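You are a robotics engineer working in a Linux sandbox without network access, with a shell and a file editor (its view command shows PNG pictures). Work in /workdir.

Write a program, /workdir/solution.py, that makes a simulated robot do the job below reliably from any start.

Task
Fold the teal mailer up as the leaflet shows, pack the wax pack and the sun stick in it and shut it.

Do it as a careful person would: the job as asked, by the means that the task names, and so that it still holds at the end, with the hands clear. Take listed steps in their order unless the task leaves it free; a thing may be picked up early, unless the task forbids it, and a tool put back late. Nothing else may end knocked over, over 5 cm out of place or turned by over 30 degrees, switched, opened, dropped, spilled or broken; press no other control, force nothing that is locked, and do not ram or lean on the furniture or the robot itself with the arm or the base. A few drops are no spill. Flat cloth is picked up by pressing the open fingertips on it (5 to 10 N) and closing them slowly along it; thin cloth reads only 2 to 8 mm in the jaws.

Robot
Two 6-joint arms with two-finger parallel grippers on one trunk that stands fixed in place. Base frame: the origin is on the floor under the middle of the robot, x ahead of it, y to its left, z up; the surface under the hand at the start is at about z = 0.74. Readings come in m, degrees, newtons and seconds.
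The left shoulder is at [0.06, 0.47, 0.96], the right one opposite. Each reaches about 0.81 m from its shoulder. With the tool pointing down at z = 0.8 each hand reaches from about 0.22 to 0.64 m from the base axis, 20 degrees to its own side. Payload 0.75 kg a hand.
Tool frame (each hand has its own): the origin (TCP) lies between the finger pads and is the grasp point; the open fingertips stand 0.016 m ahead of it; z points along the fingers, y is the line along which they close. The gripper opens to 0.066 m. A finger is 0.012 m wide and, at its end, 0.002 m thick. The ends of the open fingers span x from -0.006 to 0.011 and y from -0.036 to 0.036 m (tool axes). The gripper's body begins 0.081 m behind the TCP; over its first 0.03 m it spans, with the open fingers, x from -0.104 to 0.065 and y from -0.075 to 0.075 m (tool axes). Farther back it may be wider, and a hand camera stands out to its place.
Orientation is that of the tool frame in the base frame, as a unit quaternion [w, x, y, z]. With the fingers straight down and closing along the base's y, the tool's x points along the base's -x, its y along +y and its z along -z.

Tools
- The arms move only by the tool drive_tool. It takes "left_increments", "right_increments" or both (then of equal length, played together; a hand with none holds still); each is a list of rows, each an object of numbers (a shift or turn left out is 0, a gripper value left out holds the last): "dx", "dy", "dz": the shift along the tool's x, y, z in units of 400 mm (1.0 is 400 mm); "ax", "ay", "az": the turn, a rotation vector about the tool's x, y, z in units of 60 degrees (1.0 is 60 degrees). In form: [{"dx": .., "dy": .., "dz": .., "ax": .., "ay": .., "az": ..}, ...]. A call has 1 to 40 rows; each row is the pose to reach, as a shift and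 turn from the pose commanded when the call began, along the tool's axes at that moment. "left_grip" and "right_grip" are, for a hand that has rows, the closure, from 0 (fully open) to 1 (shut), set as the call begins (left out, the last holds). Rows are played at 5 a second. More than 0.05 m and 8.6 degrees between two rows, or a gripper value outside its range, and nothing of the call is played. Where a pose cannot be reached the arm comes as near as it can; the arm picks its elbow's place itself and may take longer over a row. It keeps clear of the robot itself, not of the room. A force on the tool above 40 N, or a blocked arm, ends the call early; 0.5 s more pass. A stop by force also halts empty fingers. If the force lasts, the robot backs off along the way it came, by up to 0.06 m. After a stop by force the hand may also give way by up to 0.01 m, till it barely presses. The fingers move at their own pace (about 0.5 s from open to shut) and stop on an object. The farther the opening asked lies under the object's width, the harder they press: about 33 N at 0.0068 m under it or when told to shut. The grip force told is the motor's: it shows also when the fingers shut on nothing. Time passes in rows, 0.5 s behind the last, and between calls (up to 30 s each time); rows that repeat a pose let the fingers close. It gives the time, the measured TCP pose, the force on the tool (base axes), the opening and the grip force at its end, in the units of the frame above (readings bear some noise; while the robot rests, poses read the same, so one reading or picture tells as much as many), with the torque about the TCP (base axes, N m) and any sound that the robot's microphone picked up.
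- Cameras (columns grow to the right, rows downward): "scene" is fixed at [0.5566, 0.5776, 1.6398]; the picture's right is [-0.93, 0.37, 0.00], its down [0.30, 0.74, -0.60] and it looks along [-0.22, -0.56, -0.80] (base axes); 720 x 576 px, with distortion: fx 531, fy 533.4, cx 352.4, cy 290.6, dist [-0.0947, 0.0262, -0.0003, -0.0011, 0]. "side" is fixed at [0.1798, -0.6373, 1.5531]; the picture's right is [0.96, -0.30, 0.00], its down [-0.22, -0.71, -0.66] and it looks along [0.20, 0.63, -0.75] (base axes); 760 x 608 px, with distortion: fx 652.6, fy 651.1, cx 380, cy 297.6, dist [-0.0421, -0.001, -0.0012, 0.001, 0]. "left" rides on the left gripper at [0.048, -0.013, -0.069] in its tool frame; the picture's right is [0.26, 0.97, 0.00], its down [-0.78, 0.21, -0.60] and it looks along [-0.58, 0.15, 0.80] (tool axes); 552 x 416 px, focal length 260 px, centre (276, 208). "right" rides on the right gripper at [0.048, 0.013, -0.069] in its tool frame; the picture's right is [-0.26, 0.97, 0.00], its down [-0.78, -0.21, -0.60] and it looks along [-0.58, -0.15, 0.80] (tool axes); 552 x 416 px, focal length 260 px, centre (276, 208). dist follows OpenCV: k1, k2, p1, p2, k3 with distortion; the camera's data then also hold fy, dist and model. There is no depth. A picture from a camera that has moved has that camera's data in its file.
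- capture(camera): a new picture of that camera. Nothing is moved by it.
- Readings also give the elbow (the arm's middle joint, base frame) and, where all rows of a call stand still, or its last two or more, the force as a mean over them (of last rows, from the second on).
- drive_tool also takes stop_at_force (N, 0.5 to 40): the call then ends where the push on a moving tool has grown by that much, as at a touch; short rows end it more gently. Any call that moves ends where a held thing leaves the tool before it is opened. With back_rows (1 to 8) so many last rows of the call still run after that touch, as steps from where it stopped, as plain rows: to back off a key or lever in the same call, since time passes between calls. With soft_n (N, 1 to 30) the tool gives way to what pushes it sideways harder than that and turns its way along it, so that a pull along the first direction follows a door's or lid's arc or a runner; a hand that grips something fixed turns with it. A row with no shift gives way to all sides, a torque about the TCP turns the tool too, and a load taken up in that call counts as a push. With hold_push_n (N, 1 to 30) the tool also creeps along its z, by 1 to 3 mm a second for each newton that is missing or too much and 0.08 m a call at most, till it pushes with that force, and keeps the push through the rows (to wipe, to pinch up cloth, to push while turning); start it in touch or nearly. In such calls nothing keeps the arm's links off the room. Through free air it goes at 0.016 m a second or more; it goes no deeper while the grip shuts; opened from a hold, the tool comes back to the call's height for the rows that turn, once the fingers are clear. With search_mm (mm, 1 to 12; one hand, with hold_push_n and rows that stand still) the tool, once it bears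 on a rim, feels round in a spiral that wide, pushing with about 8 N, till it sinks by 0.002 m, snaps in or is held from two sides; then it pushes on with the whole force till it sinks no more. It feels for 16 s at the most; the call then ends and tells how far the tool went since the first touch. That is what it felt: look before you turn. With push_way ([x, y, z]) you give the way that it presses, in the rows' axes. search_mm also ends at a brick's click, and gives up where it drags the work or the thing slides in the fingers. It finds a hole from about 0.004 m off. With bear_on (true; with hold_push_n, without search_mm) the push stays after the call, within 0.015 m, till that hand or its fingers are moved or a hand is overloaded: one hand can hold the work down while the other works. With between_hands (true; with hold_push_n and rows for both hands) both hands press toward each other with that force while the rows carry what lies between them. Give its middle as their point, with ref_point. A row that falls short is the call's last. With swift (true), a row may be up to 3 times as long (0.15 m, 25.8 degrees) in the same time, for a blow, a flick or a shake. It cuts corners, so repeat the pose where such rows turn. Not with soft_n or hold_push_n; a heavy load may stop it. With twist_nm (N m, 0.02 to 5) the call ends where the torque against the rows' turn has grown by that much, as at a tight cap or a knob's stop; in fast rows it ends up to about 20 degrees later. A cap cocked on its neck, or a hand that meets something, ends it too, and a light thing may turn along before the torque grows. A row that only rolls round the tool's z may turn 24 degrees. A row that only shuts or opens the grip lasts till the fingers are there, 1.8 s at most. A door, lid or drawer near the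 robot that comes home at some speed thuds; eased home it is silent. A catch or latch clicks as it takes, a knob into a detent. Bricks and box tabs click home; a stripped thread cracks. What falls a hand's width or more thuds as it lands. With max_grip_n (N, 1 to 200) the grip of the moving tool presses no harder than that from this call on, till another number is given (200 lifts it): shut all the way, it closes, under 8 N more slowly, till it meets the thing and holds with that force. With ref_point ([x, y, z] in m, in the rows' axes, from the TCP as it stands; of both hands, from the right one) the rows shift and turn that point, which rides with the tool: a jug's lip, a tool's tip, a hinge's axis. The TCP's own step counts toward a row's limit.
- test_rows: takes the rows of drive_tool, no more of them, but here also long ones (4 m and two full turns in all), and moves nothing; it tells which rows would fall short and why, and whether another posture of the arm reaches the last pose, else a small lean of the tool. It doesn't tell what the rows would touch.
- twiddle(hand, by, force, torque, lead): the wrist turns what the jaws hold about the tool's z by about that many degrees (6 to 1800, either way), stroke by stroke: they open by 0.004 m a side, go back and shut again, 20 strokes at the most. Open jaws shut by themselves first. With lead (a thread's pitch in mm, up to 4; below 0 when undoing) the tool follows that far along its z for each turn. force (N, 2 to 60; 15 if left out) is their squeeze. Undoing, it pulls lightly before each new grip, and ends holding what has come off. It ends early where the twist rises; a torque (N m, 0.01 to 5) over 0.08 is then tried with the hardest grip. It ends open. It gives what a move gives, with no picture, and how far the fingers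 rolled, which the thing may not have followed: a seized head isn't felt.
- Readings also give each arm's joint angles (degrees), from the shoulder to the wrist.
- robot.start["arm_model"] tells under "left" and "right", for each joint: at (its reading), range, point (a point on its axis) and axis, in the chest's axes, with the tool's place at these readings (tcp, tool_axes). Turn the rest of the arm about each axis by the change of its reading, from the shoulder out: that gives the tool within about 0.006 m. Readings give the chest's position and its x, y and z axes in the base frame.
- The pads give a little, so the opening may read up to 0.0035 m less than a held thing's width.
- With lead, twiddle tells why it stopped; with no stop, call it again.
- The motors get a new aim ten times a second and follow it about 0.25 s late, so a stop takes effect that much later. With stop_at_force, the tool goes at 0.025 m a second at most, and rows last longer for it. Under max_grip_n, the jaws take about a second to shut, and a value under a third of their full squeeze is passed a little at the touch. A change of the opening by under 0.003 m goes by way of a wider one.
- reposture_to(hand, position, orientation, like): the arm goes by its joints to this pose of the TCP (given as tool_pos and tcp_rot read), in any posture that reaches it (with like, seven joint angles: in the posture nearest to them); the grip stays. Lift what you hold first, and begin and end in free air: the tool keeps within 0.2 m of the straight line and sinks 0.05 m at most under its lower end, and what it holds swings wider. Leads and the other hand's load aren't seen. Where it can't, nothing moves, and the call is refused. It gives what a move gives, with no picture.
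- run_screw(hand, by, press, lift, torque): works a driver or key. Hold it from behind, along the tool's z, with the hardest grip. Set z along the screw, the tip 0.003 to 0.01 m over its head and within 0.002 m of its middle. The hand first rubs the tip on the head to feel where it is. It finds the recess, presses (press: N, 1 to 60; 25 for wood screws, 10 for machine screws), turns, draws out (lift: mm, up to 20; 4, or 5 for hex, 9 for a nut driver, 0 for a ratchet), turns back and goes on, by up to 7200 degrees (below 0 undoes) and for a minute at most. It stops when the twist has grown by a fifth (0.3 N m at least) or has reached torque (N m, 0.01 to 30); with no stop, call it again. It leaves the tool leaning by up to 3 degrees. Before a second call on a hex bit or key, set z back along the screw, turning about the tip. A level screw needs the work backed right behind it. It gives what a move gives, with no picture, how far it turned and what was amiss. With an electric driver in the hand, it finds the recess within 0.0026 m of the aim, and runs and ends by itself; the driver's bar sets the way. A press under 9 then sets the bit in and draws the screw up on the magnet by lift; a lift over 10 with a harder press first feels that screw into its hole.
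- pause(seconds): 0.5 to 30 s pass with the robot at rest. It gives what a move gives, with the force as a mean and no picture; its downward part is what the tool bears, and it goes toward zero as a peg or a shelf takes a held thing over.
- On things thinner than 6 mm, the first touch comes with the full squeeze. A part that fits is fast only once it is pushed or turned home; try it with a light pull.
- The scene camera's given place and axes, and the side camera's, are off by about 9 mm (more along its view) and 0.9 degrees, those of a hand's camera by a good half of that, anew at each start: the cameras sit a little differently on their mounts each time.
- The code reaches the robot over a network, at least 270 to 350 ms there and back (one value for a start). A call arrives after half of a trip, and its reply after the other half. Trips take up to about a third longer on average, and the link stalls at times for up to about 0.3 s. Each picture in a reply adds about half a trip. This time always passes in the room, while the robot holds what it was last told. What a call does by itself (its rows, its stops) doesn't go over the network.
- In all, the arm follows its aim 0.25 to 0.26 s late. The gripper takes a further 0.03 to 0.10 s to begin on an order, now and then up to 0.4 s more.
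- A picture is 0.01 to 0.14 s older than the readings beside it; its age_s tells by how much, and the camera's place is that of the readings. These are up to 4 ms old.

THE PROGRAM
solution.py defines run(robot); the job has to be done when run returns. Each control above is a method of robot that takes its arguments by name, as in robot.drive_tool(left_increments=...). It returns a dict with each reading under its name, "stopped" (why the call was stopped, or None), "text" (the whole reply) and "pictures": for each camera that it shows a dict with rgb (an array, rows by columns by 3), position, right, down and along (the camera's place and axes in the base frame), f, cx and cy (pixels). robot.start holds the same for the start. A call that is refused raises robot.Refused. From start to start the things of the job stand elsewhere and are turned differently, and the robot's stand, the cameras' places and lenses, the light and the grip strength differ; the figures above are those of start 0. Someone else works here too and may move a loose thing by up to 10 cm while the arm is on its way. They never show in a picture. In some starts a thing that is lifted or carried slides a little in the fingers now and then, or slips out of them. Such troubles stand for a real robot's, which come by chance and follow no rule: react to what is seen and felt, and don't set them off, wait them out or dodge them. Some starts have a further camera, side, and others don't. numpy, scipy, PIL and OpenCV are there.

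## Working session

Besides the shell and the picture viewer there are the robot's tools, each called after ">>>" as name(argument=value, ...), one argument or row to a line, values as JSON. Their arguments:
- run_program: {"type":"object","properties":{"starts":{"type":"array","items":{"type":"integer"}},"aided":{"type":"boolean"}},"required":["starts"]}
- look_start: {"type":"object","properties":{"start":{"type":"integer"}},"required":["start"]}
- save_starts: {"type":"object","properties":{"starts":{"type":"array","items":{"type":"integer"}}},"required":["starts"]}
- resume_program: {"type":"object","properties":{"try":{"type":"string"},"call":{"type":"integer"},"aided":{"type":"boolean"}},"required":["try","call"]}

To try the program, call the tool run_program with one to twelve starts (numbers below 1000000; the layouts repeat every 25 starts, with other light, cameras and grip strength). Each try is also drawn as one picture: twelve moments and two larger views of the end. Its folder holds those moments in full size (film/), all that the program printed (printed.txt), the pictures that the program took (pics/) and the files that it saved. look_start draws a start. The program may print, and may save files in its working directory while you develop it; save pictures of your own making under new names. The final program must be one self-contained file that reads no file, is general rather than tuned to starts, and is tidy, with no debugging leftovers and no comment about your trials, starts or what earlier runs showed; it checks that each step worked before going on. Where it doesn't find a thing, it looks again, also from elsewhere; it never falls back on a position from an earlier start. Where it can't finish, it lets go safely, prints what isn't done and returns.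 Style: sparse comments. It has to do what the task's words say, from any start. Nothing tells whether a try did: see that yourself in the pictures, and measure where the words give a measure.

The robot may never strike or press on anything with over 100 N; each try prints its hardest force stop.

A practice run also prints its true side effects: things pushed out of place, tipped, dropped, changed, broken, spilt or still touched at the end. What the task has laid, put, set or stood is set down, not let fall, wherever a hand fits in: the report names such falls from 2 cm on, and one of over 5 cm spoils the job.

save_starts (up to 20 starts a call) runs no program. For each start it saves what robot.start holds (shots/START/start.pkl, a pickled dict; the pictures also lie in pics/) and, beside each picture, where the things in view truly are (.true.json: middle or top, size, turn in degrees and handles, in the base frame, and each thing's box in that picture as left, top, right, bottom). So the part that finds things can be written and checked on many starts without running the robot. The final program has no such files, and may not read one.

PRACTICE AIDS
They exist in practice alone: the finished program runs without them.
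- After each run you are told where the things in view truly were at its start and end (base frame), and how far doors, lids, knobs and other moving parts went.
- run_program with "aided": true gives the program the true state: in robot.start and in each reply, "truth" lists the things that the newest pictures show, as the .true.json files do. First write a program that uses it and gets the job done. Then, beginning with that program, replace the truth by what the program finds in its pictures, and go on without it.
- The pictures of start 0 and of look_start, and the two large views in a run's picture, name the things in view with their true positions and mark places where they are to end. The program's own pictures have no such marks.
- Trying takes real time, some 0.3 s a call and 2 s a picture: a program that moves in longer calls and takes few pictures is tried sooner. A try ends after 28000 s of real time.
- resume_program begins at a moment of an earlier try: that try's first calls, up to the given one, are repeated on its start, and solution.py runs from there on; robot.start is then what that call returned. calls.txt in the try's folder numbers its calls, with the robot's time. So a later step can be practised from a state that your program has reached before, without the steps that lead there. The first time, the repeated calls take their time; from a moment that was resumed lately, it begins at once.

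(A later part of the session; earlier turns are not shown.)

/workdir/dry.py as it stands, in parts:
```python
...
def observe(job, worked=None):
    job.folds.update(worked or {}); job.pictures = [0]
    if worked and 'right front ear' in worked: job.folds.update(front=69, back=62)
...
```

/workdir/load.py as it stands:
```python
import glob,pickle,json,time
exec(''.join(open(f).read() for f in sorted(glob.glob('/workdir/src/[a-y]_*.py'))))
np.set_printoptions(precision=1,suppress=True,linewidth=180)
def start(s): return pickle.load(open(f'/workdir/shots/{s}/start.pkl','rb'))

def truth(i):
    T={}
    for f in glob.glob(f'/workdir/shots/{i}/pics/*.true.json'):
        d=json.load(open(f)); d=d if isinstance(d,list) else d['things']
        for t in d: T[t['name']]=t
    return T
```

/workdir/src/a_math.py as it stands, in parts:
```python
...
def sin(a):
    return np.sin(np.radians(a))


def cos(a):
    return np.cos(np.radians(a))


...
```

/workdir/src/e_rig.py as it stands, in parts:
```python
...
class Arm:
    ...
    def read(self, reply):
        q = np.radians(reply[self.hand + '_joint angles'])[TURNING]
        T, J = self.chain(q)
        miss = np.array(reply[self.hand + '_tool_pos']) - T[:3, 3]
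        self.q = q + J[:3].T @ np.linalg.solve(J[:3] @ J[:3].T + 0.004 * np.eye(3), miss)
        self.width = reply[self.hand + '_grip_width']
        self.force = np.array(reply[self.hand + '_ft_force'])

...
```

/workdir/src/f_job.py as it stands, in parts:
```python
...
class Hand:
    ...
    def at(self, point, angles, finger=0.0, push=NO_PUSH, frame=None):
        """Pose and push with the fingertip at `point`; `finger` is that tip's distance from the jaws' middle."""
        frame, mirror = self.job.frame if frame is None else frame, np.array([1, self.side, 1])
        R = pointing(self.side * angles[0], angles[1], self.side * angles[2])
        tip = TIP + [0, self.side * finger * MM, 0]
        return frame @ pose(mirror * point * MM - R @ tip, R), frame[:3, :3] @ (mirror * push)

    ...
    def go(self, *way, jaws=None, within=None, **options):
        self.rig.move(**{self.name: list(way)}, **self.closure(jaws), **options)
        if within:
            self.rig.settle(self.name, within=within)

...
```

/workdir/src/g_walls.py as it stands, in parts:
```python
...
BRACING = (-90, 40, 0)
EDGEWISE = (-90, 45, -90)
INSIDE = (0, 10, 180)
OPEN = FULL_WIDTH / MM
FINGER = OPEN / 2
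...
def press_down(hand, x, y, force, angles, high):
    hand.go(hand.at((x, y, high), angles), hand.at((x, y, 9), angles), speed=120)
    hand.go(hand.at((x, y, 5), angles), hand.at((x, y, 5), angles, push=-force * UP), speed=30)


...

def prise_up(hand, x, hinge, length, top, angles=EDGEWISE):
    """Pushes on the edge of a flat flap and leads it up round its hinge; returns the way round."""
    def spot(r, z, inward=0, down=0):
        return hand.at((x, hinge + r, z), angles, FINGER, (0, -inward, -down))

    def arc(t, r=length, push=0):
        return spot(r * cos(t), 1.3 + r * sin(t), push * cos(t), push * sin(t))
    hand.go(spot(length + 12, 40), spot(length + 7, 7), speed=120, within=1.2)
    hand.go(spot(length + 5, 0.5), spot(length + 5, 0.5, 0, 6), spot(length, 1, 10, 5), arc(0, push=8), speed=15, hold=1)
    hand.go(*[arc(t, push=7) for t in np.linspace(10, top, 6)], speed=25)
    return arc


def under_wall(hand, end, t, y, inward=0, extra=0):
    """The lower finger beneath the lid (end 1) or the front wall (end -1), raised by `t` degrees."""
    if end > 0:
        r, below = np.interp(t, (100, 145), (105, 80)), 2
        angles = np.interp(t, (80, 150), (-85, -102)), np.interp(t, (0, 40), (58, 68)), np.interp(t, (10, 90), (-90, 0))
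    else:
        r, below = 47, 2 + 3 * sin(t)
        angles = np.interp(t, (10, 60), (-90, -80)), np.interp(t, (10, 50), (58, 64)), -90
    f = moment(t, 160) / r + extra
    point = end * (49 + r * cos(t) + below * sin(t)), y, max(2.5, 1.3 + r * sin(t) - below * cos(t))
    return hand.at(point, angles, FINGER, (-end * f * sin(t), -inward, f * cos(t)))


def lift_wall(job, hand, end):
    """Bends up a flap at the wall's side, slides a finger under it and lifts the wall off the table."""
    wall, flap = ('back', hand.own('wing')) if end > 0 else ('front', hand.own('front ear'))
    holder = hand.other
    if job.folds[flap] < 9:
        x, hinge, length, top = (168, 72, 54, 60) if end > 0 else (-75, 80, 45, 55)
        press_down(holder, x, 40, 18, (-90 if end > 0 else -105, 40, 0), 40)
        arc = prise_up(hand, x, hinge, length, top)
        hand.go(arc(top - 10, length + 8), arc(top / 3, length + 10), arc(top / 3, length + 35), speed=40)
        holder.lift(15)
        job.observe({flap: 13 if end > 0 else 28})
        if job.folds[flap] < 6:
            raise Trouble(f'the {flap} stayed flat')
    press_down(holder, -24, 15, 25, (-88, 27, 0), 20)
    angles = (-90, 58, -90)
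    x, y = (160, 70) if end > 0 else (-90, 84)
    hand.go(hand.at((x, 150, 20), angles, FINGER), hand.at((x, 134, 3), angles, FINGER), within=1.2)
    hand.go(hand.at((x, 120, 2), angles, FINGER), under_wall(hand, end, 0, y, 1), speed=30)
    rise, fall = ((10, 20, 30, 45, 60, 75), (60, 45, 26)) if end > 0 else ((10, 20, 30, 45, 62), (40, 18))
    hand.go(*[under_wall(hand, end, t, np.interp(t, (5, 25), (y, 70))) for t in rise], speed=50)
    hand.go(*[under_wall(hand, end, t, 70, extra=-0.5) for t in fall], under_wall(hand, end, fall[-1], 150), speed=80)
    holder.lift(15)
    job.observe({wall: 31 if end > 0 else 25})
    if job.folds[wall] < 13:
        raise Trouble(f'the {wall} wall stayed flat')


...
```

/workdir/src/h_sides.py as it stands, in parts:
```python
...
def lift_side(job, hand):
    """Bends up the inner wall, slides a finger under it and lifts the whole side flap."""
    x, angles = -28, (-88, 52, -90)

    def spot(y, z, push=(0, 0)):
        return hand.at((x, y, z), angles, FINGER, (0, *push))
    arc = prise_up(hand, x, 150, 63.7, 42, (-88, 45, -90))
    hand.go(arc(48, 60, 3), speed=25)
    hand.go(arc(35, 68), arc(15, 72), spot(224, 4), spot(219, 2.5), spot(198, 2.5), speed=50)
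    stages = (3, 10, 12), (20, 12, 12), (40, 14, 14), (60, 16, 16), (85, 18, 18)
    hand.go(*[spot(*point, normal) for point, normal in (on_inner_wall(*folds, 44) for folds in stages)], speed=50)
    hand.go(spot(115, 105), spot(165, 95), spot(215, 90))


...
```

```bash
cd /workdir && cat src/c_sight.py src/d_things.py src/d_zmailer.py
```

```text
class Picture:
    def __init__(self, camera, data):
        self.camera = camera
        self.rgb = cv2.GaussianBlur(data['rgb'].astype(np.float32), (0, 0), 0.7)
        self.focal = np.array([data['f'], data.get('fy', data['f'])])
        self.centre = np.array([data['cx'], data['cy']])
        self.dist = data.get('dist')
        u, _, v = np.linalg.svd(np.column_stack([data['right'], data['down'], data['along']]))
        self.told = pose(data['position'], u @ v)
        self.pose = self.told
        self.joints = None
        self.wood = None

    def project(self, P, C=None):
        C = self.pose if C is None else C
        q = (P - C[:3, 3]) @ C[:3, :3]
        xy = np.clip(q[..., :2] / np.maximum(q[..., 2:], 1e-4), -50, 50)
        if self.dist is not None:
            k1, k2, p1, p2, k3 = self.dist
            x, y = np.moveaxis(np.clip(xy, -1.5, 1.5), -1, 0)
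            r2 = x * x + y * y
            k = 1 + r2 * (k1 + r2 * (k2 + r2 * k3))
            xy = np.stack([x * k + 2 * p1 * x * y + p2 * (r2 + 2 * x * x),
                           y * k + 2 * p2 * x * y + p1 * (r2 + 2 * y * y)], -1)
        return xy * self.focal + self.centre

    def sample(self, uv):
        uv = uv.astype(np.float32)
        return cv2.remap(self.rgb, uv[..., 0], uv[..., 1], cv2.INTER_LINEAR, borderValue=0)

    def top_view(self, x, y, z=TABLE):
        X, Y = np.meshgrid(x, y)
        return self.sample(self.project(np.stack([X, Y, np.full_like(X, z)], -1)))

    def normals(self, P, along, outward, C=None):
        """Pixels of points on edges, and the unit normals there that point outward."""
        uv = self.project(P, C)
        t = self.project(P + MM * along, C) - uv
        n = np.c_[t[:, 1], -t[:, 0]] / (np.linalg.norm(t, axis=1, keepdims=True) + 1e-9)
        return uv, n * np.sign(np.sum(n * (self.project(P + MM * outward, C) - uv), 1))[:, None]

    def edges(self, uv, n, reach, level, inside, outside):
        """Along each normal, the nearest place where `level` falls from an inside to an outside colour."""
        k = 6
        s = np.arange(-reach - 4, reach + 4.1, 0.5)
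        rgb = self.sample(uv[:, None] + n[:, None] * s[None, :, None])
        d = level(rgb)
        high, low = d[:, :-2 * k], d[:, 2 * k:]
        e = d[:, k:-k] - (high + low) / 2
        good = inside(rgb[:, :-2 * k]) & outside(rgb[:, 2 * k:])
        good &= d[:, k - 2:-k - 2] - d[:, k + 2:-k + 2] > 0.35 * (high - low)
        at = s[k:-k - 1] + 0.5 * e[:, :-1] / np.maximum(e[:, :-1] - e[:, 1:], 1e-6)
        cost = np.where(good[:, :-1] & (e[:, :-1] > 0) & (e[:, 1:] <= 0), np.abs(at), 1e3)
        i, j = np.arange(len(uv)), cost.argmin(1)
        return uv + n * at[i, j, None], cost[i, j] <= reach


def greenness(rgb):
    return rgb[..., 1] - rgb[..., 0]


def is_teal(rgb):
    r, g, b = np.moveaxis(rgb, -1, 0)
    return (g - r > 0.13 * (g + r) + 1) & (b < 1.25 * g)


def is_warm(rgb):
    r, g, b = np.moveaxis(rgb, -1, 0)
    return (r - g > 0.03 * (g + r)) & (r > 55) & (r > 1.15 * b)


def tint(rgb):
    """Redness, blueness and brightness on a logarithmic scale."""
    r, g, b = np.log(np.moveaxis(rgb, -1, 0) + 4)
    return np.stack([r - g, b - g, g], -1)


def wood_tint(picture):
    view = picture.top_view(np.arange(0.3, 0.56, 4 * MM), np.arange(-0.45, 0.45, 4 * MM))
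    return np.median(tint(view[is_warm(view)]), 0)


def colours(rgb, wood):
    """Masks of the colours that matter, told from the table's wood as this camera sees it."""
    red, blue, light = np.moveaxis(tint(rgb) - wood, -1, 0)
    lit = light > -1.0
    masks = {'orange': lit & (red > 0.14) & (blue < -0.18),
             'white': (light > -0.55) & (blue > 0.16) & (red > -0.45),
             'blue': lit & (blue > 0.42) & (red < -0.45),
             'wood': lit & (np.abs(red) < 0.14) & (np.abs(blue) < 0.15)}
    masks['teal'] = is_teal(rgb) & ~masks['blue']
    return {name: mask.astype(np.float32) for name, mask in masks.items()}


def soft(residual, scale):
    return np.sign(residual) * scale * np.sqrt(np.log1p((residual / scale) ** 2))


def find_blank(pictures, near=None):
    """Rough pose of the flat blank, by matching its shape in top views of the table."""
    cell = 4 * MM
    x, y = np.arange(-0.15, 0.95, cell), np.arange(-0.65, 0.65, cell)
    votes = np.zeros((len(y), len(x)), np.float32)
    for picture in pictures:
        view = picture.top_view(x, y)
        votes += is_teal(view).astype(np.float32) - is_warm(view)
    grid = np.arange(-70, 71) * cell
    shape = np.float32(flat_mask(grid, grid) > 0)
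    shape = 1.6 * shape - 0.6 * cv2.dilate(shape, np.ones((13, 13)))
    best = (-np.inf, None)
    for yaw in np.arange(-180, 180, 3.0) if near is None else near + np.arange(-15, 16, 1.5):
        turned = cv2.warpAffine(shape, cv2.getRotationMatrix2D((70, 70), -yaw, 1), shape.shape)
        _, score, _, (col, row) = cv2.minMaxLoc(cv2.matchTemplate(votes, turned, cv2.TM_CCORR))
        if score > best[0]:
            best = (score, on_table(x[col + 70], y[row + 70], yaw))
    return best[1], best[0] / np.sum(shape > 0)


def view_of_blank(picture, blank, reaches=(24, 14, 8, 4, 3)):
    """The camera's pose in the flat blank's frame, its weight matrix and the number of edge points."""
    P, N = RIM_POINT[RIM_FREE], RIM_NORMAL[RIM_FREE]
    start, v = inv(blank) @ picture.pose, np.zeros(6)
    P = P + np.outer(np.sum(N * (start[:3, 3] - P), 1) < 0, UP) * 0.7 * MM
    for reach in reaches:
        uv, n = picture.normals(P, np.cross(UP, N), N, start @ nudge(v))
        seen, ok = picture.edges(uv, n, reach, greenness, is_teal, is_warm)

        def misfit(v):
            r = np.sum((picture.project(P[ok], start @ nudge(v)) - seen[ok]) * n[ok], 1)
            return np.r_[0.5 * soft(r, max(0.7, reach / 5)), v[:3] / 0.02, v[3:] / 0.08]
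        fit = least_squares(misfit, v, x_scale=0.01, max_nfev=12)
        v = fit.x
    spread = inv(fit.jac.T @ fit.jac) + np.diag([0.3 * MM] * 3 + [0.001] * 3) ** 2
    return start @ nudge(v), np.linalg.cholesky(inv(spread)).T, int(np.sum(np.abs(fit.fun[:-6]) < 0.45))


def finger_edges(width):
    """Points, directions and outward sides of the fingertips' silhouette, in the tool frame."""
    a, b = np.array([8.84, 0.16, 17.0]) * MM, np.array([-1.37, 0.0, 17.0]) * MM
    back, inner = np.array([0.18, 0.48, -1]), np.array([-0.35, 0.09, -1])
    rows = [(a + t * back, back, [1, 0.5, 0.5]) for t in np.linspace(0.003, 0.028, 12)]
    rows += [(b + t * inner, inner, [-1, -0.5, 0.3]) for t in np.linspace(0.003, 0.04, 12)]
    rows += [(a + t * (b - a), unit(b - a), [0, -0.5, 1]) for t in np.linspace(0.25, 0.75, 6)]
    P, along, outward = (np.array(column, float) for column in zip(*rows))
    return [np.vstack([A, A * [1, -1, 1]]) for A in (P + [0, width / 2, 0], along, outward)]


def camera_on_hand(picture, mount, width):
    """The hand camera's true pose in the tool frame, from the open fingertips that it sees."""
    P, along, outward = finger_edges(width)
    v = np.zeros(6)
    for reach in (45, 35, 25, 15, 10, 6, 4, 3):
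        uv, n = picture.normals(P, along, outward, mount @ nudge(v))
        seen, ok = picture.edges(uv, n, reach, lambda c: -c[..., 1],
                                 lambda c: c[..., 1] < 55, lambda c: c[..., 1] > 65)

        def misfit(v):
            r = np.sum((picture.project(P[ok], mount @ nudge(v)) - seen[ok]) * n[ok], 1)
            return np.r_[0.7 * soft(r, max(1, reach / 4)), v[:3] / [0.003, 0.003, 0.007], v[3:] / 0.005]
        fit = least_squares(misfit, v, x_scale=0.01, max_nfev=12)
        v = fit.x
    return v if np.sum(np.abs(fit.fun[:-6]) < 0.5) >= 0.75 * len(P) else None


CELL = 4 * MM
TABLE_X, TABLE_Y = np.arange(0.1, 0.85, CELL), np.arange(-0.62, 0.62, CELL)


def find_leaflet(pictures):
    """Places on the table that the leaflet stands on or hides."""
    votes = 0
    for picture in pictures:
        seen = colours(picture.top_view(TABLE_X, TABLE_Y), picture.wood)
        votes = votes + seen['white'] - seen['wood']
    mask = np.uint8((votes > 0) & (TABLE_X > 0.5))
    count, labels, stats, _ = cv2.connectedComponentsWithStats(cv2.morphologyEx(mask, cv2.MORPH_OPEN, np.ones((3, 3))))
    rows, cols = np.nonzero(np.isin(labels, [i for i in range(1, count) if stats[i, cv2.CC_STAT_AREA] > 400]))
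    return np.c_[TABLE_X[cols], TABLE_Y[rows]]


def outline_score(picture, votes, polygons):
    """Sum of the votes inside the picture of these polygons."""
    uv = [picture.project(P) for P in polygons if np.min((P - picture.pose[:3, 3]) @ picture.pose[:3, 2]) > 15 * MM]
    if not uv:
        return 0.0
    low = np.maximum(np.min([p.min(0) for p in uv], 0), 0).astype(int)
    high = np.maximum(np.max([p.max(0) for p in uv], 0) + 2, 0).astype(int)
    window = votes[low[1]:high[1], low[0]:high[0]]
    if not window.size:
        return 0.0
    mask = np.zeros(window.shape, np.uint8)
    for p in uv:
        cv2.fillConvexPoly(mask, cv2.convexHull(np.int32((p - low) * 16)), 1, shift=4)
    return float(np.sum(window * mask))


def climb(score, v, steps, rounds):
    """Coordinate search for the best score, with ever finer steps."""
    v, best = np.array(v, float), score(v)
    for scale in 0.5 ** np.arange(rounds):
        for _ in range(12):
            before = best
            for step in np.vstack([np.diag(steps), -np.diag(steps)]) * scale:
                if (trial := score(v + step)) > best:
                    v, best = v + step, trial
            if best == before:
                break
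    return v, best


class Item:
    """A block, its top coloured in parts: (colour, from, to) along its length."""

    def __init__(self, name, size, parts, slot):
        self.name, self.size, self.parts, self.slot = name, np.array(size) * MM, parts, slot
        self.corners = np.array([(x, y, z) for x in (-0.5, 0.5) for y in (-0.5, 0.5) for z in (0, 1)]) * self.size
        self.frame = None

    def patterns(self, yaw):
        x, y = np.meshgrid(*[np.arange(-15, 16) * CELL] * 2)
        u, v = x * cos(yaw) + y * sin(yaw), y * cos(yaw) - x * sin(yaw)
        out = np.maximum(np.abs(u) - self.size[0] / 2, np.abs(v) - self.size[1] / 2)
        masks = [(out < 0) & (u > a * self.size[0]) & (u < b * self.size[0]) for _, a, b in self.parts]
        masks.append((out > 6 * MM) & (out < 18 * MM))
        return [np.float32(mask / mask.sum()) for mask in masks]

    def search(self, picture):
        """Best match in a top view: score, x, y, yaw."""
        seen = colours(picture.top_view(TABLE_X, TABLE_Y, TABLE + self.size[2]), picture.wood)
        layers = [seen[colour] for colour, *_ in self.parts]
        layers.append((1 + seen['wood'] + seen['teal']) / 2 - np.sum(layers, 0) / 2)
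        found = []
        for yaw in range(0, 360, 10):
            *parts, ground = [np.maximum(cv2.filter2D(layer, -1, pattern, borderType=cv2.BORDER_CONSTANT), 0)
                              for layer, pattern in zip(layers, self.patterns(yaw))]
            score = np.prod(parts, 0) ** (1 / len(parts)) * ground ** 2
            _, best, _, (col, row) = cv2.minMaxLoc(score)
            found.append((best, TABLE_X[col], TABLE_Y[row], yaw))
        return max(found)

    def find(self, pictures):
        """Sets the item's frame from the pictures; tells whether they show it."""
        match, *v = max(self.search(picture) for picture in pictures)
        self.match = match
        if match < 0.36:
            return False
        votes = []
        for picture in pictures:
            seen = colours(picture.rgb, picture.wood)
            votes.append(sum(seen[colour] for colour, *_ in self.parts) - seen['wood'] - seen['teal'])

        def score(v):
            block = [place(on_table(*v), self.corners)]
            return sum(outline_score(picture, vote, block) for picture, vote in zip(pictures, votes))
        self.frame = on_table(*climb(score, v, (4 * MM, 4 * MM, 6), 4)[0])
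        return True


def items():
    return [Item('sun stick', (74, 34, 18), [('white', -0.5, 0.2), ('blue', 0.2, 0.5)], -27),
            Item('wax pack', (70, 48, 20), [('orange', -0.5, 0.5)], 23)]


def first_hits(poses, eye, P):
    """How far along the rays from `eye` through the points the nearest panel lies, in units of their lengths."""
    back = inv(poses)
    start = back[:, None, :3, :3] @ eye + back[:, None, :3, 3]
    way = (P - eye) @ back[:, :3, :3].transpose(0, 2, 1)
    t = (CARD / 2 * MM - start[..., 2]) / (way[..., 2] + 1e-12)
    hit = (t > 0) & (panel_at(start + t[..., None] * way) == np.arange(len(poses))[:, None])
    return np.where(hit, t, np.inf).min(0)


def seen_rim(picture, C, poses):
    """The rim points that can show as edges: indices, places, pixels and outward normals in the picture."""
    R, eye = poses[RIM_PANEL, :3, :3], C[:3, 3]
    P = np.einsum('nij,nj->ni', R, RIM_POINT) + poses[RIM_PANEL, :3, 3]
    outward, face = np.einsum('nij,nj->ni', R, RIM_NORMAL), R[:, :, 2]
    distance = np.linalg.norm(P - eye, axis=1)
    facing = np.sum((eye - P) * face, 1) / distance
    uv = picture.project(P, C)
    ok = ((P - eye) @ C[:3, 2] > 0.03) & np.all((uv > 4) & (uv < np.array(picture.rgb.shape[1::-1]) - 5), 1)
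    ok &= np.abs(facing) * 0.04 / distance * picture.focal[0] > 3
    ok &= first_hits(poses, eye, P - 2 * MM * outward) > 1 - 4 * MM / distance
    behind = first_hits(poses, eye, P + 3 * MM * outward)
    ok &= np.isinf(behind) | (RIM_CUT & (behind > 1 + 4 * MM / distance) & (distance < 0.4))
    P = P[ok] + np.sign(facing[ok, None]) * face[ok] * 0.9 * MM
    if not ok.any():
        return ok, P, P[:, :2], P[:, :2]
    return (ok, P, *picture.normals(P, np.cross(face[ok], outward[ok]), outward[ok], C))


class Mailer:
    """Where the mailer lies and how far each crease is folded."""

    def __init__(self, frame):
        self.frame = frame
        self.folds = dict.fromkeys(HINGES, 0.0)
        self.doubts = dict.fromkeys(HINGES, 0.0)

    def fit(self, pictures, worked):
        self.folds.update(worked)
        self.match_outline(pictures)
        self.match_edges(pictures, worked)

    def match_outline(self, pictures):
        """Rough search for the place and the creases at which the panels cover the most teal and the least table."""
        votes, teal = [], 0
        for picture in pictures:
            seen = colours(picture.rgb, picture.wood)
            area = (np.linalg.norm(picture.pose[:3, 3] - self.frame[:3, 3]) / picture.focal[0] / MM) ** 2
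            votes.append((seen['teal'] - seen['wood']) * area)
            teal += seen['teal'].sum() * area

        def score(v, folds=self.folds, without=None):
            poses = panel_poses(on_table(*v), folds)
            sheets = [place(T, PANELS[name][3]) for T, name in zip(poses, PANELS) if not hangs_on(name, without)]
            return sum(outline_score(picture, vote, sheets) for picture, vote in zip(pictures, votes))

        def surprise(name, angle):
            return 8 * min(abs(angle - self.folds[name]), 30)

        def refined(v, rounds):
            folds = dict(self.folds)
            for _ in range(rounds):
                for name in HINGES:
                    angles = [a for a in self.folds[name] + np.arange(-140, 141, 7.0) if -25 < a < 140]
                    folds[name] = max(angles, key=lambda a: score(v, {**folds, name: a}) - surprise(name, a))
                v, best = climb(partial(score, folds=folds), v, (6 * MM, 6 * MM, 3), 3)
            return best - 4 * sum(surprise(*fold) for fold in folds.items()), v, folds
        start = np.r_[self.frame[:2, 3], yaw_of(self.frame)]
        found = [refined(climb(score, start, (8 * MM, 8 * MM, 4), 3)[0], 1)]
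        self.quality = found[0][0] / teal
        if found[0][0] < QUALITY * teal:
            shifts = np.arange(-120, 121, 40) * MM
            seeds = [start + (x, y, yaw) for x in shifts for y in shifts for yaw in range(-60, 61, 20)]
            found.append(refined(start, 2))
            for rough in (score, partial(score, without='back')):
                places = [climb(rough, seed, (16 * MM, 16 * MM, 8), 3) for seed in [start] + sorted(seeds, key=rough)[-3:]]
                found.append(refined(max(places, key=lambda match: match[1])[0], 2))
        _, v, self.folds = max(found, key=lambda match: match[0])
        self.frame = on_table(*v)

    def match_edges(self, pictures, worked):
        """Gauss-Newton on the frame, the creases and a small slack of each camera."""
        count = 6 + len(HINGES)
        slack = {True: [1.5 * MM] * 3 + [0.005] * 3, False: [MM] * 3 + [0.001] * 3}
        spread = np.r_[5 * MM, 5 * MM, MM, 0.01, 0.01, 0.1, np.radians([12 if name in worked else 5 for name in HINGES]),
                       np.ravel([slack[picture.camera in HANDS] for picture in pictures])]
        v, start = np.zeros(len(spread)), np.array([self.folds[name] for name in HINGES])
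        for reach in (8, 8, 6, 6, 4, 4, 2.5, 2.5):
            frame = pose(self.frame[:3, 3] + v[:3], turn(v[3:6]) @ self.frame[:3, :3])
            folds = dict(zip(HINGES, start + np.degrees(v[6:count])))
            poses = panel_poses(frame, folds)
            points = np.array([place(T, panel[1]) for T, panel in zip(poses, PANELS.values())])[1:]
            axes = np.array([T[:3, :3] @ panel[2] for T, panel in zip(poses, PANELS.values())])[1:]
            H, g = np.diag(spread ** -2), -v / spread ** 2
            for index, picture in enumerate(pictures):
                own = slice(count + 6 * index, count + 6 * index + 6)
                C = pose(picture.pose[:3, 3] + v[own][:3], turn(v[own][3:]) @ picture.pose[:3, :3])
                ok, P, uv, n = seen_rim(picture, C, poses)
                if not ok.any():
                    continue
                slope = np.stack([np.sum((picture.project(P + MM * e, C) - uv) * n, 1) for e in np.eye(3)], 1) / MM
                scale = np.maximum(np.linalg.norm(slope, axis=1) * MM, 0.6)
                seen, found = picture.edges(uv, n, int(np.ceil(reach * min(scale.max(), 3))), greenness, is_teal, is_warm)
                miss = np.sum((seen - uv) * n, 1)
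                J = np.zeros((len(P), len(v)))
                J[:, :3], J[:, 3:6] = slope, np.cross(P - frame[:3, 3], slope)
                J[:, 6:count] = np.sum(np.cross(axes, P[:, None] - points) * slope[:, None], 2) * RIM_HINGES[ok]
                J[:, own] = -np.c_[slope, np.cross(P - C[:3, 3], slope)]
                weight = found * np.maximum(1 - (miss / scale / reach) ** 2, 0) ** 2 / (2 * scale) ** 2
                H, g = H + J.T @ (weight[:, None] * J), g + J.T @ (weight * miss)
            v = v + np.linalg.solve(H, g)
        self.frame = on_table(*(self.frame[:2, 3] + v[:2]), yaw_of(self.frame) + np.degrees(v[5]))
        self.folds = dict(zip(HINGES, start + np.degrees(v[6:count])))
        self.doubts = dict(zip(HINGES, np.degrees(np.sqrt(np.diag(inv(H))[6:count]))))


QUALITY = 0.75
```

```bash
cd /workdir && cat dev.py; cat lg.sh; cat mm.py; sed -n 1,200p dry.py
```

```text
# ---- development only ----
import pickle, base64, zlib, sys, time
np.set_printoptions(precision=1, suppress=True, linewidth=170)
NAMES = {'front wall': ('F', 'front'), 'back wall': ('B', 'back'), 'lid': ('Lid', 'lid'), 'tuck flap': ('Tk', 'tuck')}
for _h in HANDS:
    for _n, _k, _p in (('front ear', 'fe', 'front ear'), ('back ear', 'be', 'back ear'), ('outer wall', 'o', 'outer'), ('wall top', 't', 'top'), ('inner wall', 'i', 'inner'), ('lid wing', 'w', 'wing')):
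        NAMES[_h + ' ' + _n] = (_h[0] + _k, _h + ' ' + _p)
SHORT = {p: k for k, p in NAMES.values()}
USE_TRUTH = False; WATCH = []; STOP = None; LOG = []; LAST = {}; OUT = open('full.txt', 'w')
_print = print
def note(*a): _print(*a, file=OUT, flush=True)
def say(*a): _print(*a); note(*a)
def where(depth=2):
    f = sys._getframe(depth)
    while f.f_code.co_name in ('call', 'drive', 'move', 'go', '_go', 'spy_go', 'grip', 'settle', 'bear', 'lift', 'together', 'spy_observe'): f = f.f_back
    return f'{f.f_code.co_name}:{f.f_lineno}'
class Spy:
    def __init__(s, robot, calls=0):
        s.robot = robot; s.start = robot.start; s.Refused = robot.Refused; s.calls = calls; s.truth = {}; s.shots = 0; s.clock = 0
    def __getattr__(s, name):
        def call(**kw):
            r = getattr(s.robot, name)(**kw); s.calls += 1; s.clock = r.get('clock', s.clock)
            if name == 'capture':
                s.shots += 1
                for t in r.get('truth') or []: s.truth[t['name']] = t
            else:
                s.truth = {}
                if r['stopped']: (note if 'left the tool' in r['stopped'] else say)(f'   [{s.calls}] STOP', where(), r['stopped'][:150])
                if r.get('heard'): note(f'   [{s.calls}] HEARD', where(), r['heard'])
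            return r
        return call
def true_mailer(T):
    m = T.get('teal mailer')
    return (on_table(m['centre'][0], m['centre'][1], m['yaw'] + 90) if m else None), {NAMES[n[12:]][1]: t['now'] for n, t in T.items() if 'now' in t}
def xyz(F): return f'{F[0, 3] * 1000:.0f} {F[1, 3] * 1000:.0f} {yaw_of(F):.0f}'
def light(p): return {k: v for k, v in p.__dict__.items() if k != 'rgb'}
_observe = Job.observe
def spy_observe(job, worked=None):
    before = (job.frame.copy(), dict(job.folds)); t0 = time.time(); _observe(job, worked); spy = job.rig.robot
    F, K = true_mailer(spy.truth); tag = where()
    LOG.append(dict(kind='observe', tag=tag, call=spy.calls, shot=spy.shots, before=before, worked=worked, pictures=[light(p) for p in job.pictures], truth=dict(spy.truth), after=(job.frame.copy(), dict(job.folds))))
    pickle.dump(LOG, open('obs.pkl', 'wb'))
    err = ''
    if F is not None:
        e = inv(F) @ job.frame; err = f' || err {e[0, 3] * 1000:.1f} {e[1, 3] * 1000:.1f} {yaw_of(e):.1f} ' + ' '.join(f'{SHORT[k]}{job.folds[k] - v:+.0f}' for k, v in K.items() if abs(job.folds[k] - v) > 5)
    if USE_TRUTH:
        job.folds.update(K); err = err if USE_TRUTH > 1 else ''
        if F is not None: job.mailer.frame = F
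    K = {**job.folds, **K}; shown = {k: v for k, v in K.items() if abs(v - LAST.get(k, 0)) > 3}; LAST.update(shown)
    note(f'[{spy.calls}] {tag}', ' '.join(f'{SHORT[k]}={v:.0f}' for k, v in shown.items()), '|', xyz(job.frame if F is None else F), err)
Job.observe = spy_observe
_find = Item.find
def spy_find(item, pictures):
    ok = _find(item, pictures); spy = JOB[0].rig.robot; t = spy.truth.get(item.name)
    LOG.append(dict(kind='item', name=item.name, call=spy.calls, shot=spy.shots, pictures=[light(p) for p in pictures], truth=dict(spy.truth), frame=JOB[0].frame.copy()))
    err = ''
    if t and ok:
        T = on_table(*t['centre'][:2], t['yaw']); e = inv(T) @ item.frame; err = f"|| err {e[0, 3] * 1000:.1f} {e[1, 3] * 1000:.1f} {wrap(2 * yaw_of(e)) / 2:.1f} z={t['centre'][2]} tilt={t['tilt']} box: {xyz(inv(JOB[0].frame) @ T)}"
    note(f'   [{spy.calls}] {item.name} {item.match:.2f}', xyz(item.frame) if ok else 'NOT FOUND', err)
    return ok
Item.find = spy_find
_go = Hand.go
SPLIT = 99; CAMS = None
def spy_go(hand, *way, **options):
    tag = where()
    if tag.split(':')[0] not in WATCH: return _go(hand, *way, **options)
    for i in range(0, len(way), SPLIT):
        _go(hand, *way[i:i + SPLIT], **(options if i + SPLIT >= len(way) else {k: v for k, v in options.items() if k not in ('hold', 'within')}))
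        job = hand.job; s = [1, hand.side, 1]; spy = job.rig.robot
        line = f'     [{spy.calls}] {tag} {hand.name[0]} tip {hand.tip()}{fingers(hand)} miss {job.rig.miss(hand.name) @ job.frame[:3, :3] * s / MM} f {np.round(hand.arm.force @ job.frame[:3, :3] * s)} w {hand.arm.width / MM:.1f}'
        for c in CAMS or (hand.name, 'scene'): job.rig.look(c)
        F, K = true_mailer(spy.truth); shown = {k: v for k, v in K.items() if abs(v - LAST.get(k, 0)) > 3}; LAST.update(shown)
        note(line, ' '.join(f'{SHORT[k]}={v:.0f}' for k, v in shown.items()), '|', '' if F is None else xyz(F) + '/' + str(spy.truth['teal mailer']['tilt']))
Hand.go = spy_go
JOB = []; FINGERS = False
def fingers(hand):
    if not FINGERS: return ''
    P = place(inv(hand.job.frame) @ hand.arm.now, TIP + np.outer([1, -1], [0, hand.arm.width / 2, 0])) / MM * [1, hand.side, 1]
    return f' low {P[P[:, 2].argmin()]}'
def checkpoint(job, index):
    rig = job.rig
    st = dict(calls=rig.robot.calls, index=index, rig={k: v for k, v in rig.__dict__.items() if k not in ('robot', 'arms', 'views')}, arms={h: a.__dict__ for h, a in rig.arms.items()},
              mailer=job.mailer.__dict__, items=[i.frame for i in job.items], job={k: v for k, v in job.__dict__.items() if k not in ('rig', 'hands', 'left', 'right', 'items', 'mailer', 'pictures')})
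    pickle.dump(st, open(f'ck_{index}.pkl', 'wb'))
def restore(robot):
    st = pickle.loads(zlib.decompress(base64.b64decode(STATE)))
    rig = Rig.__new__(Rig); rig.__dict__.update(st['rig']); rig.robot = Spy(robot, st['calls']); rig.arms = {}; rig.views = []
    for h, d in st['arms'].items(): rig.arms[h] = Arm.__new__(Arm); rig.arms[h].__dict__.update(d)
    real = globals()['Rig']; globals()['Rig'] = lambda robot: rig; job = Job(robot); globals()['Rig'] = real
    job.mailer.__dict__.update(st['mailer']); job.__dict__.update(st['job'])
    for i, f in zip(job.items, st['items']): i.frame = f
    return job, st['index']
class Done(Exception): pass
_attempt = Job.attempt
COUNT = [0, 0]
def spy_attempt(job, what, *a, **k):
    index = COUNT[0]; COUNT[0] += 1
    if index < COUNT[1]: return True
    checkpoint(job, index); note(f'== {index} {what} (call {job.rig.robot.calls}, {job.rig.robot.clock:.0f} s)')
    if STOP is not None and index >= STOP: raise Done
    return _attempt(job, what, *a, **k)
Job.attempt = spy_attempt
def print(*a): say(f'[{JOB[0].rig.robot.calls}]', *a)
def run(robot):
    job, COUNT[1] = restore(robot) if 'STATE' in globals() else (Job(Spy(robot)), 0)
    JOB.append(job)
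    try: work(job)
    except Done: pass
    say('calls', job.rig.robot.calls, 'clock', job.rig.robot.clock, ' '.join(f'{SHORT[k]}={v:.0f}' for k, v in {**job.folds, **LAST}.items()))
def ck_before(*names):
    for name in names:
        def wrapped(job, *a, f=globals()[name], name=name, **k):
            tag = name + ''.join(x.name[0] for x in a if hasattr(x, 'name')) + ''.join(str(x) for x in a if isinstance(x, int))
            checkpoint(job, tag); note(f'   ck {tag} {job.rig.robot.calls}'); return f(job, *a, **k)
        globals()[name] = wrapped
def resume(robot):
    job, _ = restore(robot); JOB.append(job); return job
def once(): _attempt.__defaults__ = (1,)
#!/bin/bash
# lg.sh run [from-stage]: compact log
f=$(ls -d /workdir/runs/$1* | tail -1)/full.txt
awk -v s="${2:-0}" '/^== /{on=($2>=s)} on||s==0' $f | grep -v -E "${3:-^   \[[0-9]+\] (sun|wax)}" | sed -E 's/ \(the readings.*//; s/stopped in row/row/' | cut -c1-${4:-170}
#!/usr/bin/env python3
"""mm.py run n [cols] [width] [pattern] [skip]: last n pictures; fixed-camera ones are cropped round the mailer."""
import sys,glob,json,cv2,numpy as np
run=sorted(glob.glob(f'/workdir/runs/{sys.argv[1]}*'))[-1]; a=sys.argv[2:]+[None]*5
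n=int(a[0]); cols=int(a[1] or 4); W=int(a[2] or 400); pat=a[3] or ''; skip=int(a[4] or 0)
fs=[f for f in sorted(glob.glob(run+'/pics/*.png'),key=lambda f:int(f.split('/')[-1].split('_')[0])) if any(p in f.split('/')[-1] for p in pat.split(','))]; fs=fs[len(fs)-n-skip:len(fs)-skip] if len(fs)>=n+skip else fs
T=[]
for f in fs:
    im=cv2.imread(f); name=f.split('/')[-1][:-4]
    if 'scene' in name or 'side' in name:
        d=json.load(open(f[:-4]+'.json')); p=np.array([0.39,0,0.8])-d['position']; z=p@d['along']
        c=np.array([p@d['right'],p@d['down']])/z*d['f']+[d['cx'],d['cy']]; w=0.56/z*d['f']
        M=np.array([[W/w,0,W/2-c[0]*W/w],[0,W/w,W*3/8-c[1]*W/w]]); im=cv2.warpAffine(im,M,(W,W*3//4),flags=cv2.INTER_CUBIC)
    else: im=cv2.resize(im,(W,W*3//4),interpolation=cv2.INTER_AREA)
    im=np.uint8(255*(im/255.)**0.7); cv2.putText(im,name,(2,12),0,0.45,(0,255,255),1); T.append(im)
while len(T)%cols: T.append(T[0]*0)
cv2.imwrite('/workdir/tmp/m.png',np.vstack([np.hstack(T[i:i+cols]) for i in range(0,len(T),cols)]))
#!/usr/bin/env python3
"""dry.py starts... : kinematic dry run: reach, joint limits, clearances."""
import sys, itertools, collections, cv2
exec(open('/workdir/load.py').read()); exec(open('/workdir/src/z_run.py').read())
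from scipy.spatial import cKDTree
SRC = ''.join(open(f).read() for f in sorted(glob.glob('/workdir/src/[a-z]_*.py'))).split('\n')
def box(x, y, z, step=9):
    return np.array(list(itertools.product(*[np.linspace(a, b, max(2, int(abs(b - a) / step) + 1)) for a, b in (x, y, z)])))
def shell(x, y, z):
    P = box(x, y, z); return P[np.any((P == P.min(0)) | (P == P.max(0)), 1)]
CL = {}
def cloud(hand, w):
    w = round(w)
    if (hand, w) in CL: return CL[hand, w]
    s = 1 if hand == 'left' else -1; P = {}; F = []
    for z in np.linspace(12, -72, 14):
        t = min(1, (17 - z) / 62)
        for x in np.linspace(-1.4 - 23.6 * t, 8.8 + 21.2 * t, 2 + int(4 * t)):
            for y in np.linspace(5.4 * t, 2 + 28 * t, 2): F += [(x, w / 2 + y, z), (x, -w / 2 - y, z)]
    P['finger'] = np.array(F); P['rail'] = shell((-20, 30), (-77, 77), (-98, -72)); P['body'] = shell((-25, 30), (-35, 35), (-190, -98))
    P['cam'] = shell((40, 68), (-s * 13 - 12, -s * 13 + 12), (-92, -68)); P['stalk'] = shell((-110, -60), (-22, 22), (-135, -90))
    CL[hand, w] = np.vstack(list(P.values())) * MM, np.concatenate([[k] * len(v) for k, v in P.items()]); return CL[hand, w]
CP = {}
for n, (*_, o) in PANELS.items():
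    c = np.float32(o[:, :2] / MM); lo, hi = c.min(0), c.max(0)
    P = [(x, y) for x in np.arange(lo[0], hi[0], 6) for y in np.arange(lo[1], hi[1], 6) if cv2.pointPolygonTest(c, (float(x), float(y)), False) >= 0]
    P += [a + t * (b - a) for a, b in zip(c, np.roll(c, -1, 0)) for t in np.arange(0, 1, 5 / np.linalg.norm(b - a))]
    CP[n] = np.c_[np.array(P), np.full(len(P), 1.3)] * MM
LABEL = np.concatenate([[n] * len(P) for n, P in CP.items()])
WARN = collections.defaultdict(list); CARDCHECK = '-c' in sys.argv
def drive(self, paths, **o):
    self.robot.calls += (len(next(iter(self.subdivided(paths).values()))) + 39) // 40; self.robot.rows += len(next(iter(paths.values())))
    f = sys._getframe(1)
    while f.f_code.co_name in ('move', 'go', 'grip', 'settle', 'bear', 'lift', 'together'): f = f.f_back
    tag = f'{f.f_code.co_name}:{f.f_lineno}' + (f'<{f.f_back.f_code.co_name}:{f.f_back.f_lineno}' if f.f_code.co_name in ('aside', 'press_down', 'prise_up') else '')
    tree = None
    if CARDCHECK:
        T = panel_poses(job.frame, job.folds); card = np.vstack([place(t, P) for t, P in zip(T, CP.values())]); up = card[:, 2] > 0.748
        if up.any(): tree = cKDTree(card[up])
    for h, a in self.arms.items():
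        if h + '_grip' in o:
            a.width = max(0.002, 0.066 * (1 - o[h + '_grip']))
            if o.get('max_grip_n') == 20: held[:] = [min(job.items, key=lambda i: gap(i.frame, a.now)[0])]; a.width = held[0].size[1]
    W = {}; C = {h: cloud(h, a.width / MM) for h, a in self.arms.items()}
    def worst(k, v, info, lim):
        if v < lim and (k not in W or v < W[k][0]): W[k] = (round(float(v)), info)
    n = len(next(iter(paths.values())))
    for i in [*range(1, n - 1, 2), n - 1]:
        pts = {}
        for h, a in self.arms.items():
            if h in paths:
                q = a.aimed if i == n - 1 or np.any(np.abs(a.push) > 8) else paths[h][i]; a.q = q
                m = np.degrees(np.minimum(q - a.range[:, 0], a.range[:, 1] - q)); worst('limit', m.min(), int(m.argmin()), 4)
                worst('singular', abs(np.degrees(q[4])), '', 15)
            P = pts[h] = place(a.now, C[h][0]); names = C[h][1]
            if h in paths:
                d = np.where(names == 'finger', 1, P[:, 2] - 0.74); worst('table', d.min() / MM, names[d.argmin()], 4)
                d = np.maximum(P[:, 0] - 0.178, P[:, 2] - 0.835); worst('platform', d.min() / MM, names[d.argmin()], 12)
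                if P[:, 0].max() > 0.53:
                    d = leaf.query(P[:, :2] - np.outer(P[:, 2] - 0.74, [0.3, 0]), distance_upper_bound=0.05)[0]; worst('leaflet', d.min() / MM, names[d.argmin()], 18)
                if f.f_code.co_name not in ('pick', 'park', 'pack', 'release'):
                    for it in job.items:
                        d = np.linalg.norm(np.maximum(np.abs(place(inv(it.frame), P) - [0, 0, 0.01]) - it.size / 2, 0), axis=1); worst('item', d.min() / MM, names[d.argmin()], 12)
                if tree:
                    d, j = tree.query(P, distance_upper_bound=0.006)
                    for k in np.nonzero(d < 0.006)[0]: worst(f'{names[k]}-{LABEL[up][j[k]]}', d[k] / MM, '', 6)
        if gap(self.arms['left'].now, self.arms['right'].now)[0] < 0.3:
            d, j = cKDTree(pts['left']).query(pts['right'], distance_upper_bound=0.03)
            if d.min() < 1: worst('hands', d.min() / MM, C['left'][1][j[d.argmin()]] + '/' + C['right'][1][d.argmin()], 22)
    for h in paths: a = self.arms[h]; a.q = a.aimed.copy(); a.told = a.chain(a.q)[0]
    for k, v in W.items(): WARN[tag, k].append((v[0], S, str(v[1])))
Rig.drive = drive; Job.let_set = lambda *a: None; Rig.look = lambda *a: None; held = []
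def observe(job, worked=None):
    job.folds.update(worked or {}); job.pictures = [0]
    if worked and 'right front ear' in worked: job.folds.update(front=69, back=62)
Job.observe = observe; Item.find = lambda *a: True
def release(job, hand, width):
    it = held[0]; tip = place(hand.arm.goal, TIP); y = hand.arm.goal[:3, 1]; it.frame = on_table(*tip[:2], np.degrees(np.arctan2(y[1], y[0])) + 90); hand.grip(width)
def survey(job):
    job.rig.move(*map(stand_back, job.hands.values()), speed=200, spin=40, swing=True)
    above = on_table(np.clip(blank[0, 3], 0.36, 0.39), np.clip(blank[1, 3], -0.05, 0.05), 0)
    for hand in job.hands.values():
        for point, angles in SURVEY: hand.go(hand.at(point, angles, frame=above), speed=200, spin=40, swing=True)
        hand.go(stand_back(hand), speed=200, spin=40, swing=True)
    job.mailer = Mailer(blank); job.surveyed = True
def attempt(job, what, step, done):
    try: step()
    except Trouble as t:
        tb = t.__traceback__; chain = []
        while tb: chain.append(f'{tb.tb_frame.f_code.co_name}:{tb.tb_lineno}'); tb = tb.tb_next
        print(S, 'TROUBLE', what, t, chain[1:-2]); job.rig.carrying = False
    if what.startswith('raising the back'): job.xb = job.frame[0, 3]
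    return True
Job.attempt = attempt
for S in [int(a) for a in sys.argv[1:] if a[0] != '-'] or range(25):
    class R: start = start(S); Refused = Exception; calls = 0; rows = 0
    job = Job(R()); T = truth(S); m = T['teal mailer']; blank = on_table(*m['centre'][:2], m['yaw'] + 90)
    P = [Picture(c, d) for c, d in R.start['pictures'].items() if c in ('scene', 'side')]
    for p in P: p.wood = wood_tint(p)
    job.leaflet = find_leaflet(P); leaf = cKDTree(job.leaflet)
    for it in job.items: it.frame = on_table(*T[it.name]['centre'][:2], T[it.name]['yaw'])
    for name, step, done in stages(job): job.attempt(name, step, done)
    print(S, f'xb={job.xb:.3f}', job.rig.robot.calls, job.rig.robot.rows, end='; ', flush=True)
print()
for (tag, k), v in WARN.items(): v.sort(); print(f'{tag} {k} {v[0][0]} {v[0][2]}', sorted({s for _, s, _ in v}) if len({s for _, s, _ in v}) < 9 else f'x{len({s for _, s, _ in v})} worst {v[0][1]}')
```

```bash
cd /workdir && python3 - <<'E'
import re
p='src/g_walls.py'; s=open(p).read()
old=s[s.index('def prise_up'):s.index('def under_wall')]
new='''def prise_up(hand, x, hinge, length, top):
    """Pushes on the edge of a flat flap, leads it up round its hinge and lets it go."""
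    def spot(r, z, inward=0, down=0):
        return hand.at((x, hinge + r, z), PRISING, FINGER, (0, -inward, -down))

    def arc(t, r=length, push=0):
        return spot(r * cos(t), 1.3 + r * sin(t), push * cos(t), push * sin(t))
    hand.go(spot(length + 12, 30), spot(length + 7, 7), speed=120, spin=45, within=1.2)
    hand.go(spot(length + 5, 0.5), spot(length + 5, 0, 0, 6), spot(length, 0, 12, 6), speed=15, hold=1)
    hand.go(*[arc(t, push=12) for t in np.linspace(0, top, 6)], speed=25, hold=1)
    hand.go(arc(top - 2, length + 6), arc(25, length + 22), speed=40)


'''
s=s.replace(old,new)
s=s.replace("EDGEWISE = (-90, 45, -90)\n","EDGEWISE = (-90, 45, -90)\nPRISING = (-90, 15, -90)\n")
s=s.replace('''(168, 72, 54, 60) if end > 0 else (-75, 80, 45, 55)
        press_down(holder, x, 40, 18, (-90 if end > 0 else -105, 40, 0), 40)
        arc = prise_up(hand, x, hinge, length, top)
        hand.go(arc(top - 10, length + 8), arc(top / 3, length + 10), arc(top / 3, length + 35), speed=40)
''','''(168, 72, 54, 42) if end > 0 else (-75, 80, 45, 34)
        press_down(holder, x, 40, 20, (-90 if end > 0 else -105, 40, 0), 40)
        prise_up(hand, x, hinge, length, top)
''')
s=s.replace("job.observe({flap: 13 if end > 0 else 28})","job.observe({flap: 14 if end > 0 else 21})")
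open(p,'w').write(s)
p='src/h_sides.py'; s=open(p).read()
s=s.replace('''    arc = prise_up(hand, x, 150, 63.7, 42, (-88, 45, -90))
    hand.go(arc(48, 60, 3), speed=25)
    hand.go(arc(35, 68), arc(15, 72), spot(224, 4), spot(219, 2.5), spot(198, 2.5), speed=50)
''','''    prise_up(hand, x, 150, 63.7, 36)
    hand.go(spot(230, 16), spot(226, 4), spin=45, within=1.2)
    hand.go(spot(219, 2.5), spot(198, 2.5), speed=50)
''')
open(p,'w').write(s)
E
./dry.py 2>&1 | tail -30; ./dry.py 3 6 0 -c 2>&1 | grep -E "prise_up|lift_side|lift_wall" | cut -c1-150
```

```text
0 xb=0.347 291 2381; 1 xb=0.343 298 2432; 2 xb=0.355 291 2359; 3 xb=0.360 305 2506; 4 xb=0.360 298 2453; 5 xb=0.335 291 2393; 6 xb=0.360 291 2373; 7 xb=0.347 291 2373; 8 xb=0.360 298 2431; 9 xb=0.360 291 2367; 10 xb=0.360 298 2412; 11 xb=0.355 291 2363; 12 xb=0.360 298 2461; 13 xb=0.360 291 2371; 14 xb=0.360 291 2393; 15 xb=0.360 291 2392; 16 xb=0.360 291 2377; 17 xb=0.339 305 2483; 18 xb=0.350 302 2428; 19 xb=0.360 298 2465; 20 xb=0.347 291 2366; 21 xb=0.360 291 2377; 22 xb=0.360 298 2454; 23 xb=0.360 298 2435; 24 xb=0.360 291 2403; 
press_down:1062<lift_wall:1159 hands 21 rail/stalk [0, 3, 7, 8, 22]
press_down:1063<lift_wall:1159 hands 22 rail/stalk x25 worst 0
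fold_ear:1243 hands 17 rail/rail x25 worst 0
latch_side:1362 hands 17 finger/rail x25 worst 0
pick:1457 platform 8 rail [7]
pick:1458 platform 7 rail [7]
lift_wall:1163 finger-left wing 2  [3, 6]
press_down:1062<lift_wall:1159 hands 21 rail/stalk [0, 3]
press_down:1062<lift_wall:1159 rail-lid 5  [0, 3, 6]
press_down:1062<lift_wall:1159 rail-right wing 3  [0, 3, 6]
press_down:1063<lift_wall:1159 rail-lid 5  [0, 3, 6]
press_down:1063<lift_wall:1159 rail-right wing 2  [0, 3, 6]
press_down:1063<lift_wall:1159 hands 22 rail/stalk [0, 3, 6]
lift_wall:1162 stalk-left wing 5  [3, 6]
lift_wall:1163 finger-left front ear 2  [0, 3, 6]
lift_wall:1165 finger-left front ear 6  [0, 3, 6]
lift_wall:1166 finger-left front ear 0  [0, 3, 6]
lift_wall:1167 rail-right wing 4  [0, 3, 6]
lift_wall:1163 finger-right wing 3  [0]
```

```bash
cd /workdir && cat src/[a-z]_*.py | sed -n 1145,1170p | cat -n | sed 's/^ *//' | awk '{ $1=$1+1144; print }' | cut -c1-150
```

```text
1145
1146
1147 def lift_wall(job, hand, end):
1148 """Bends up a flap at the wall's side, slides a finger under it and lifts the wall off the table."""
1149 wall, flap = ('back', hand.own('wing')) if end > 0 else ('front', hand.own('front ear'))
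1150 holder = hand.other
1151 if job.folds[flap] < 9:
1152 x, hinge, length, top = (168, 72, 54, 42) if end > 0 else (-75, 80, 45, 34)
1153 press_down(holder, x, 40, 20, (-90 if end > 0 else -105, 40, 0), 40)
1154 prise_up(hand, x, hinge, length, top)
1155 holder.lift(15)
1156 job.observe({flap: 14 if end > 0 else 21})
1157 if job.folds[flap] < 6:
1158 raise Trouble(f'the {flap} stayed flat')
1159 press_down(holder, -24, 15, 25, (-88, 27, 0), 20)
1160 angles = (-90, 58, -90)
1161 x, y = (160, 70) if end > 0 else (-90, 84)
1162 hand.go(hand.at((x, 150, 20), angles, FINGER), hand.at((x, 134, 3), angles, FINGER), within=1.2)
1163 hand.go(hand.at((x, 120, 2), angles, FINGER), under_wall(hand, end, 0, y, 1), speed=30)
1164 rise, fall = ((10, 20, 30, 45, 60, 75), (60, 45, 26)) if end > 0 else ((10, 20, 30, 45, 62), (40, 18))
1165 hand.go(*[under_wall(hand, end, t, np.interp(t, (5, 25), (y, 70))) for t in rise], speed=50)
1166 hand.go(*[under_wall(hand, end, t, 70, extra=-0.5) for t in fall], under_wall(hand, end, fall[-1], 150), speed=80)
1167 holder.lift(15)
1168 job.observe({wall: 31 if end > 0 else 25})
1169 if job.folds[wall] < 13:
1170 raise Trouble(f'the {wall} wall stayed flat')
```

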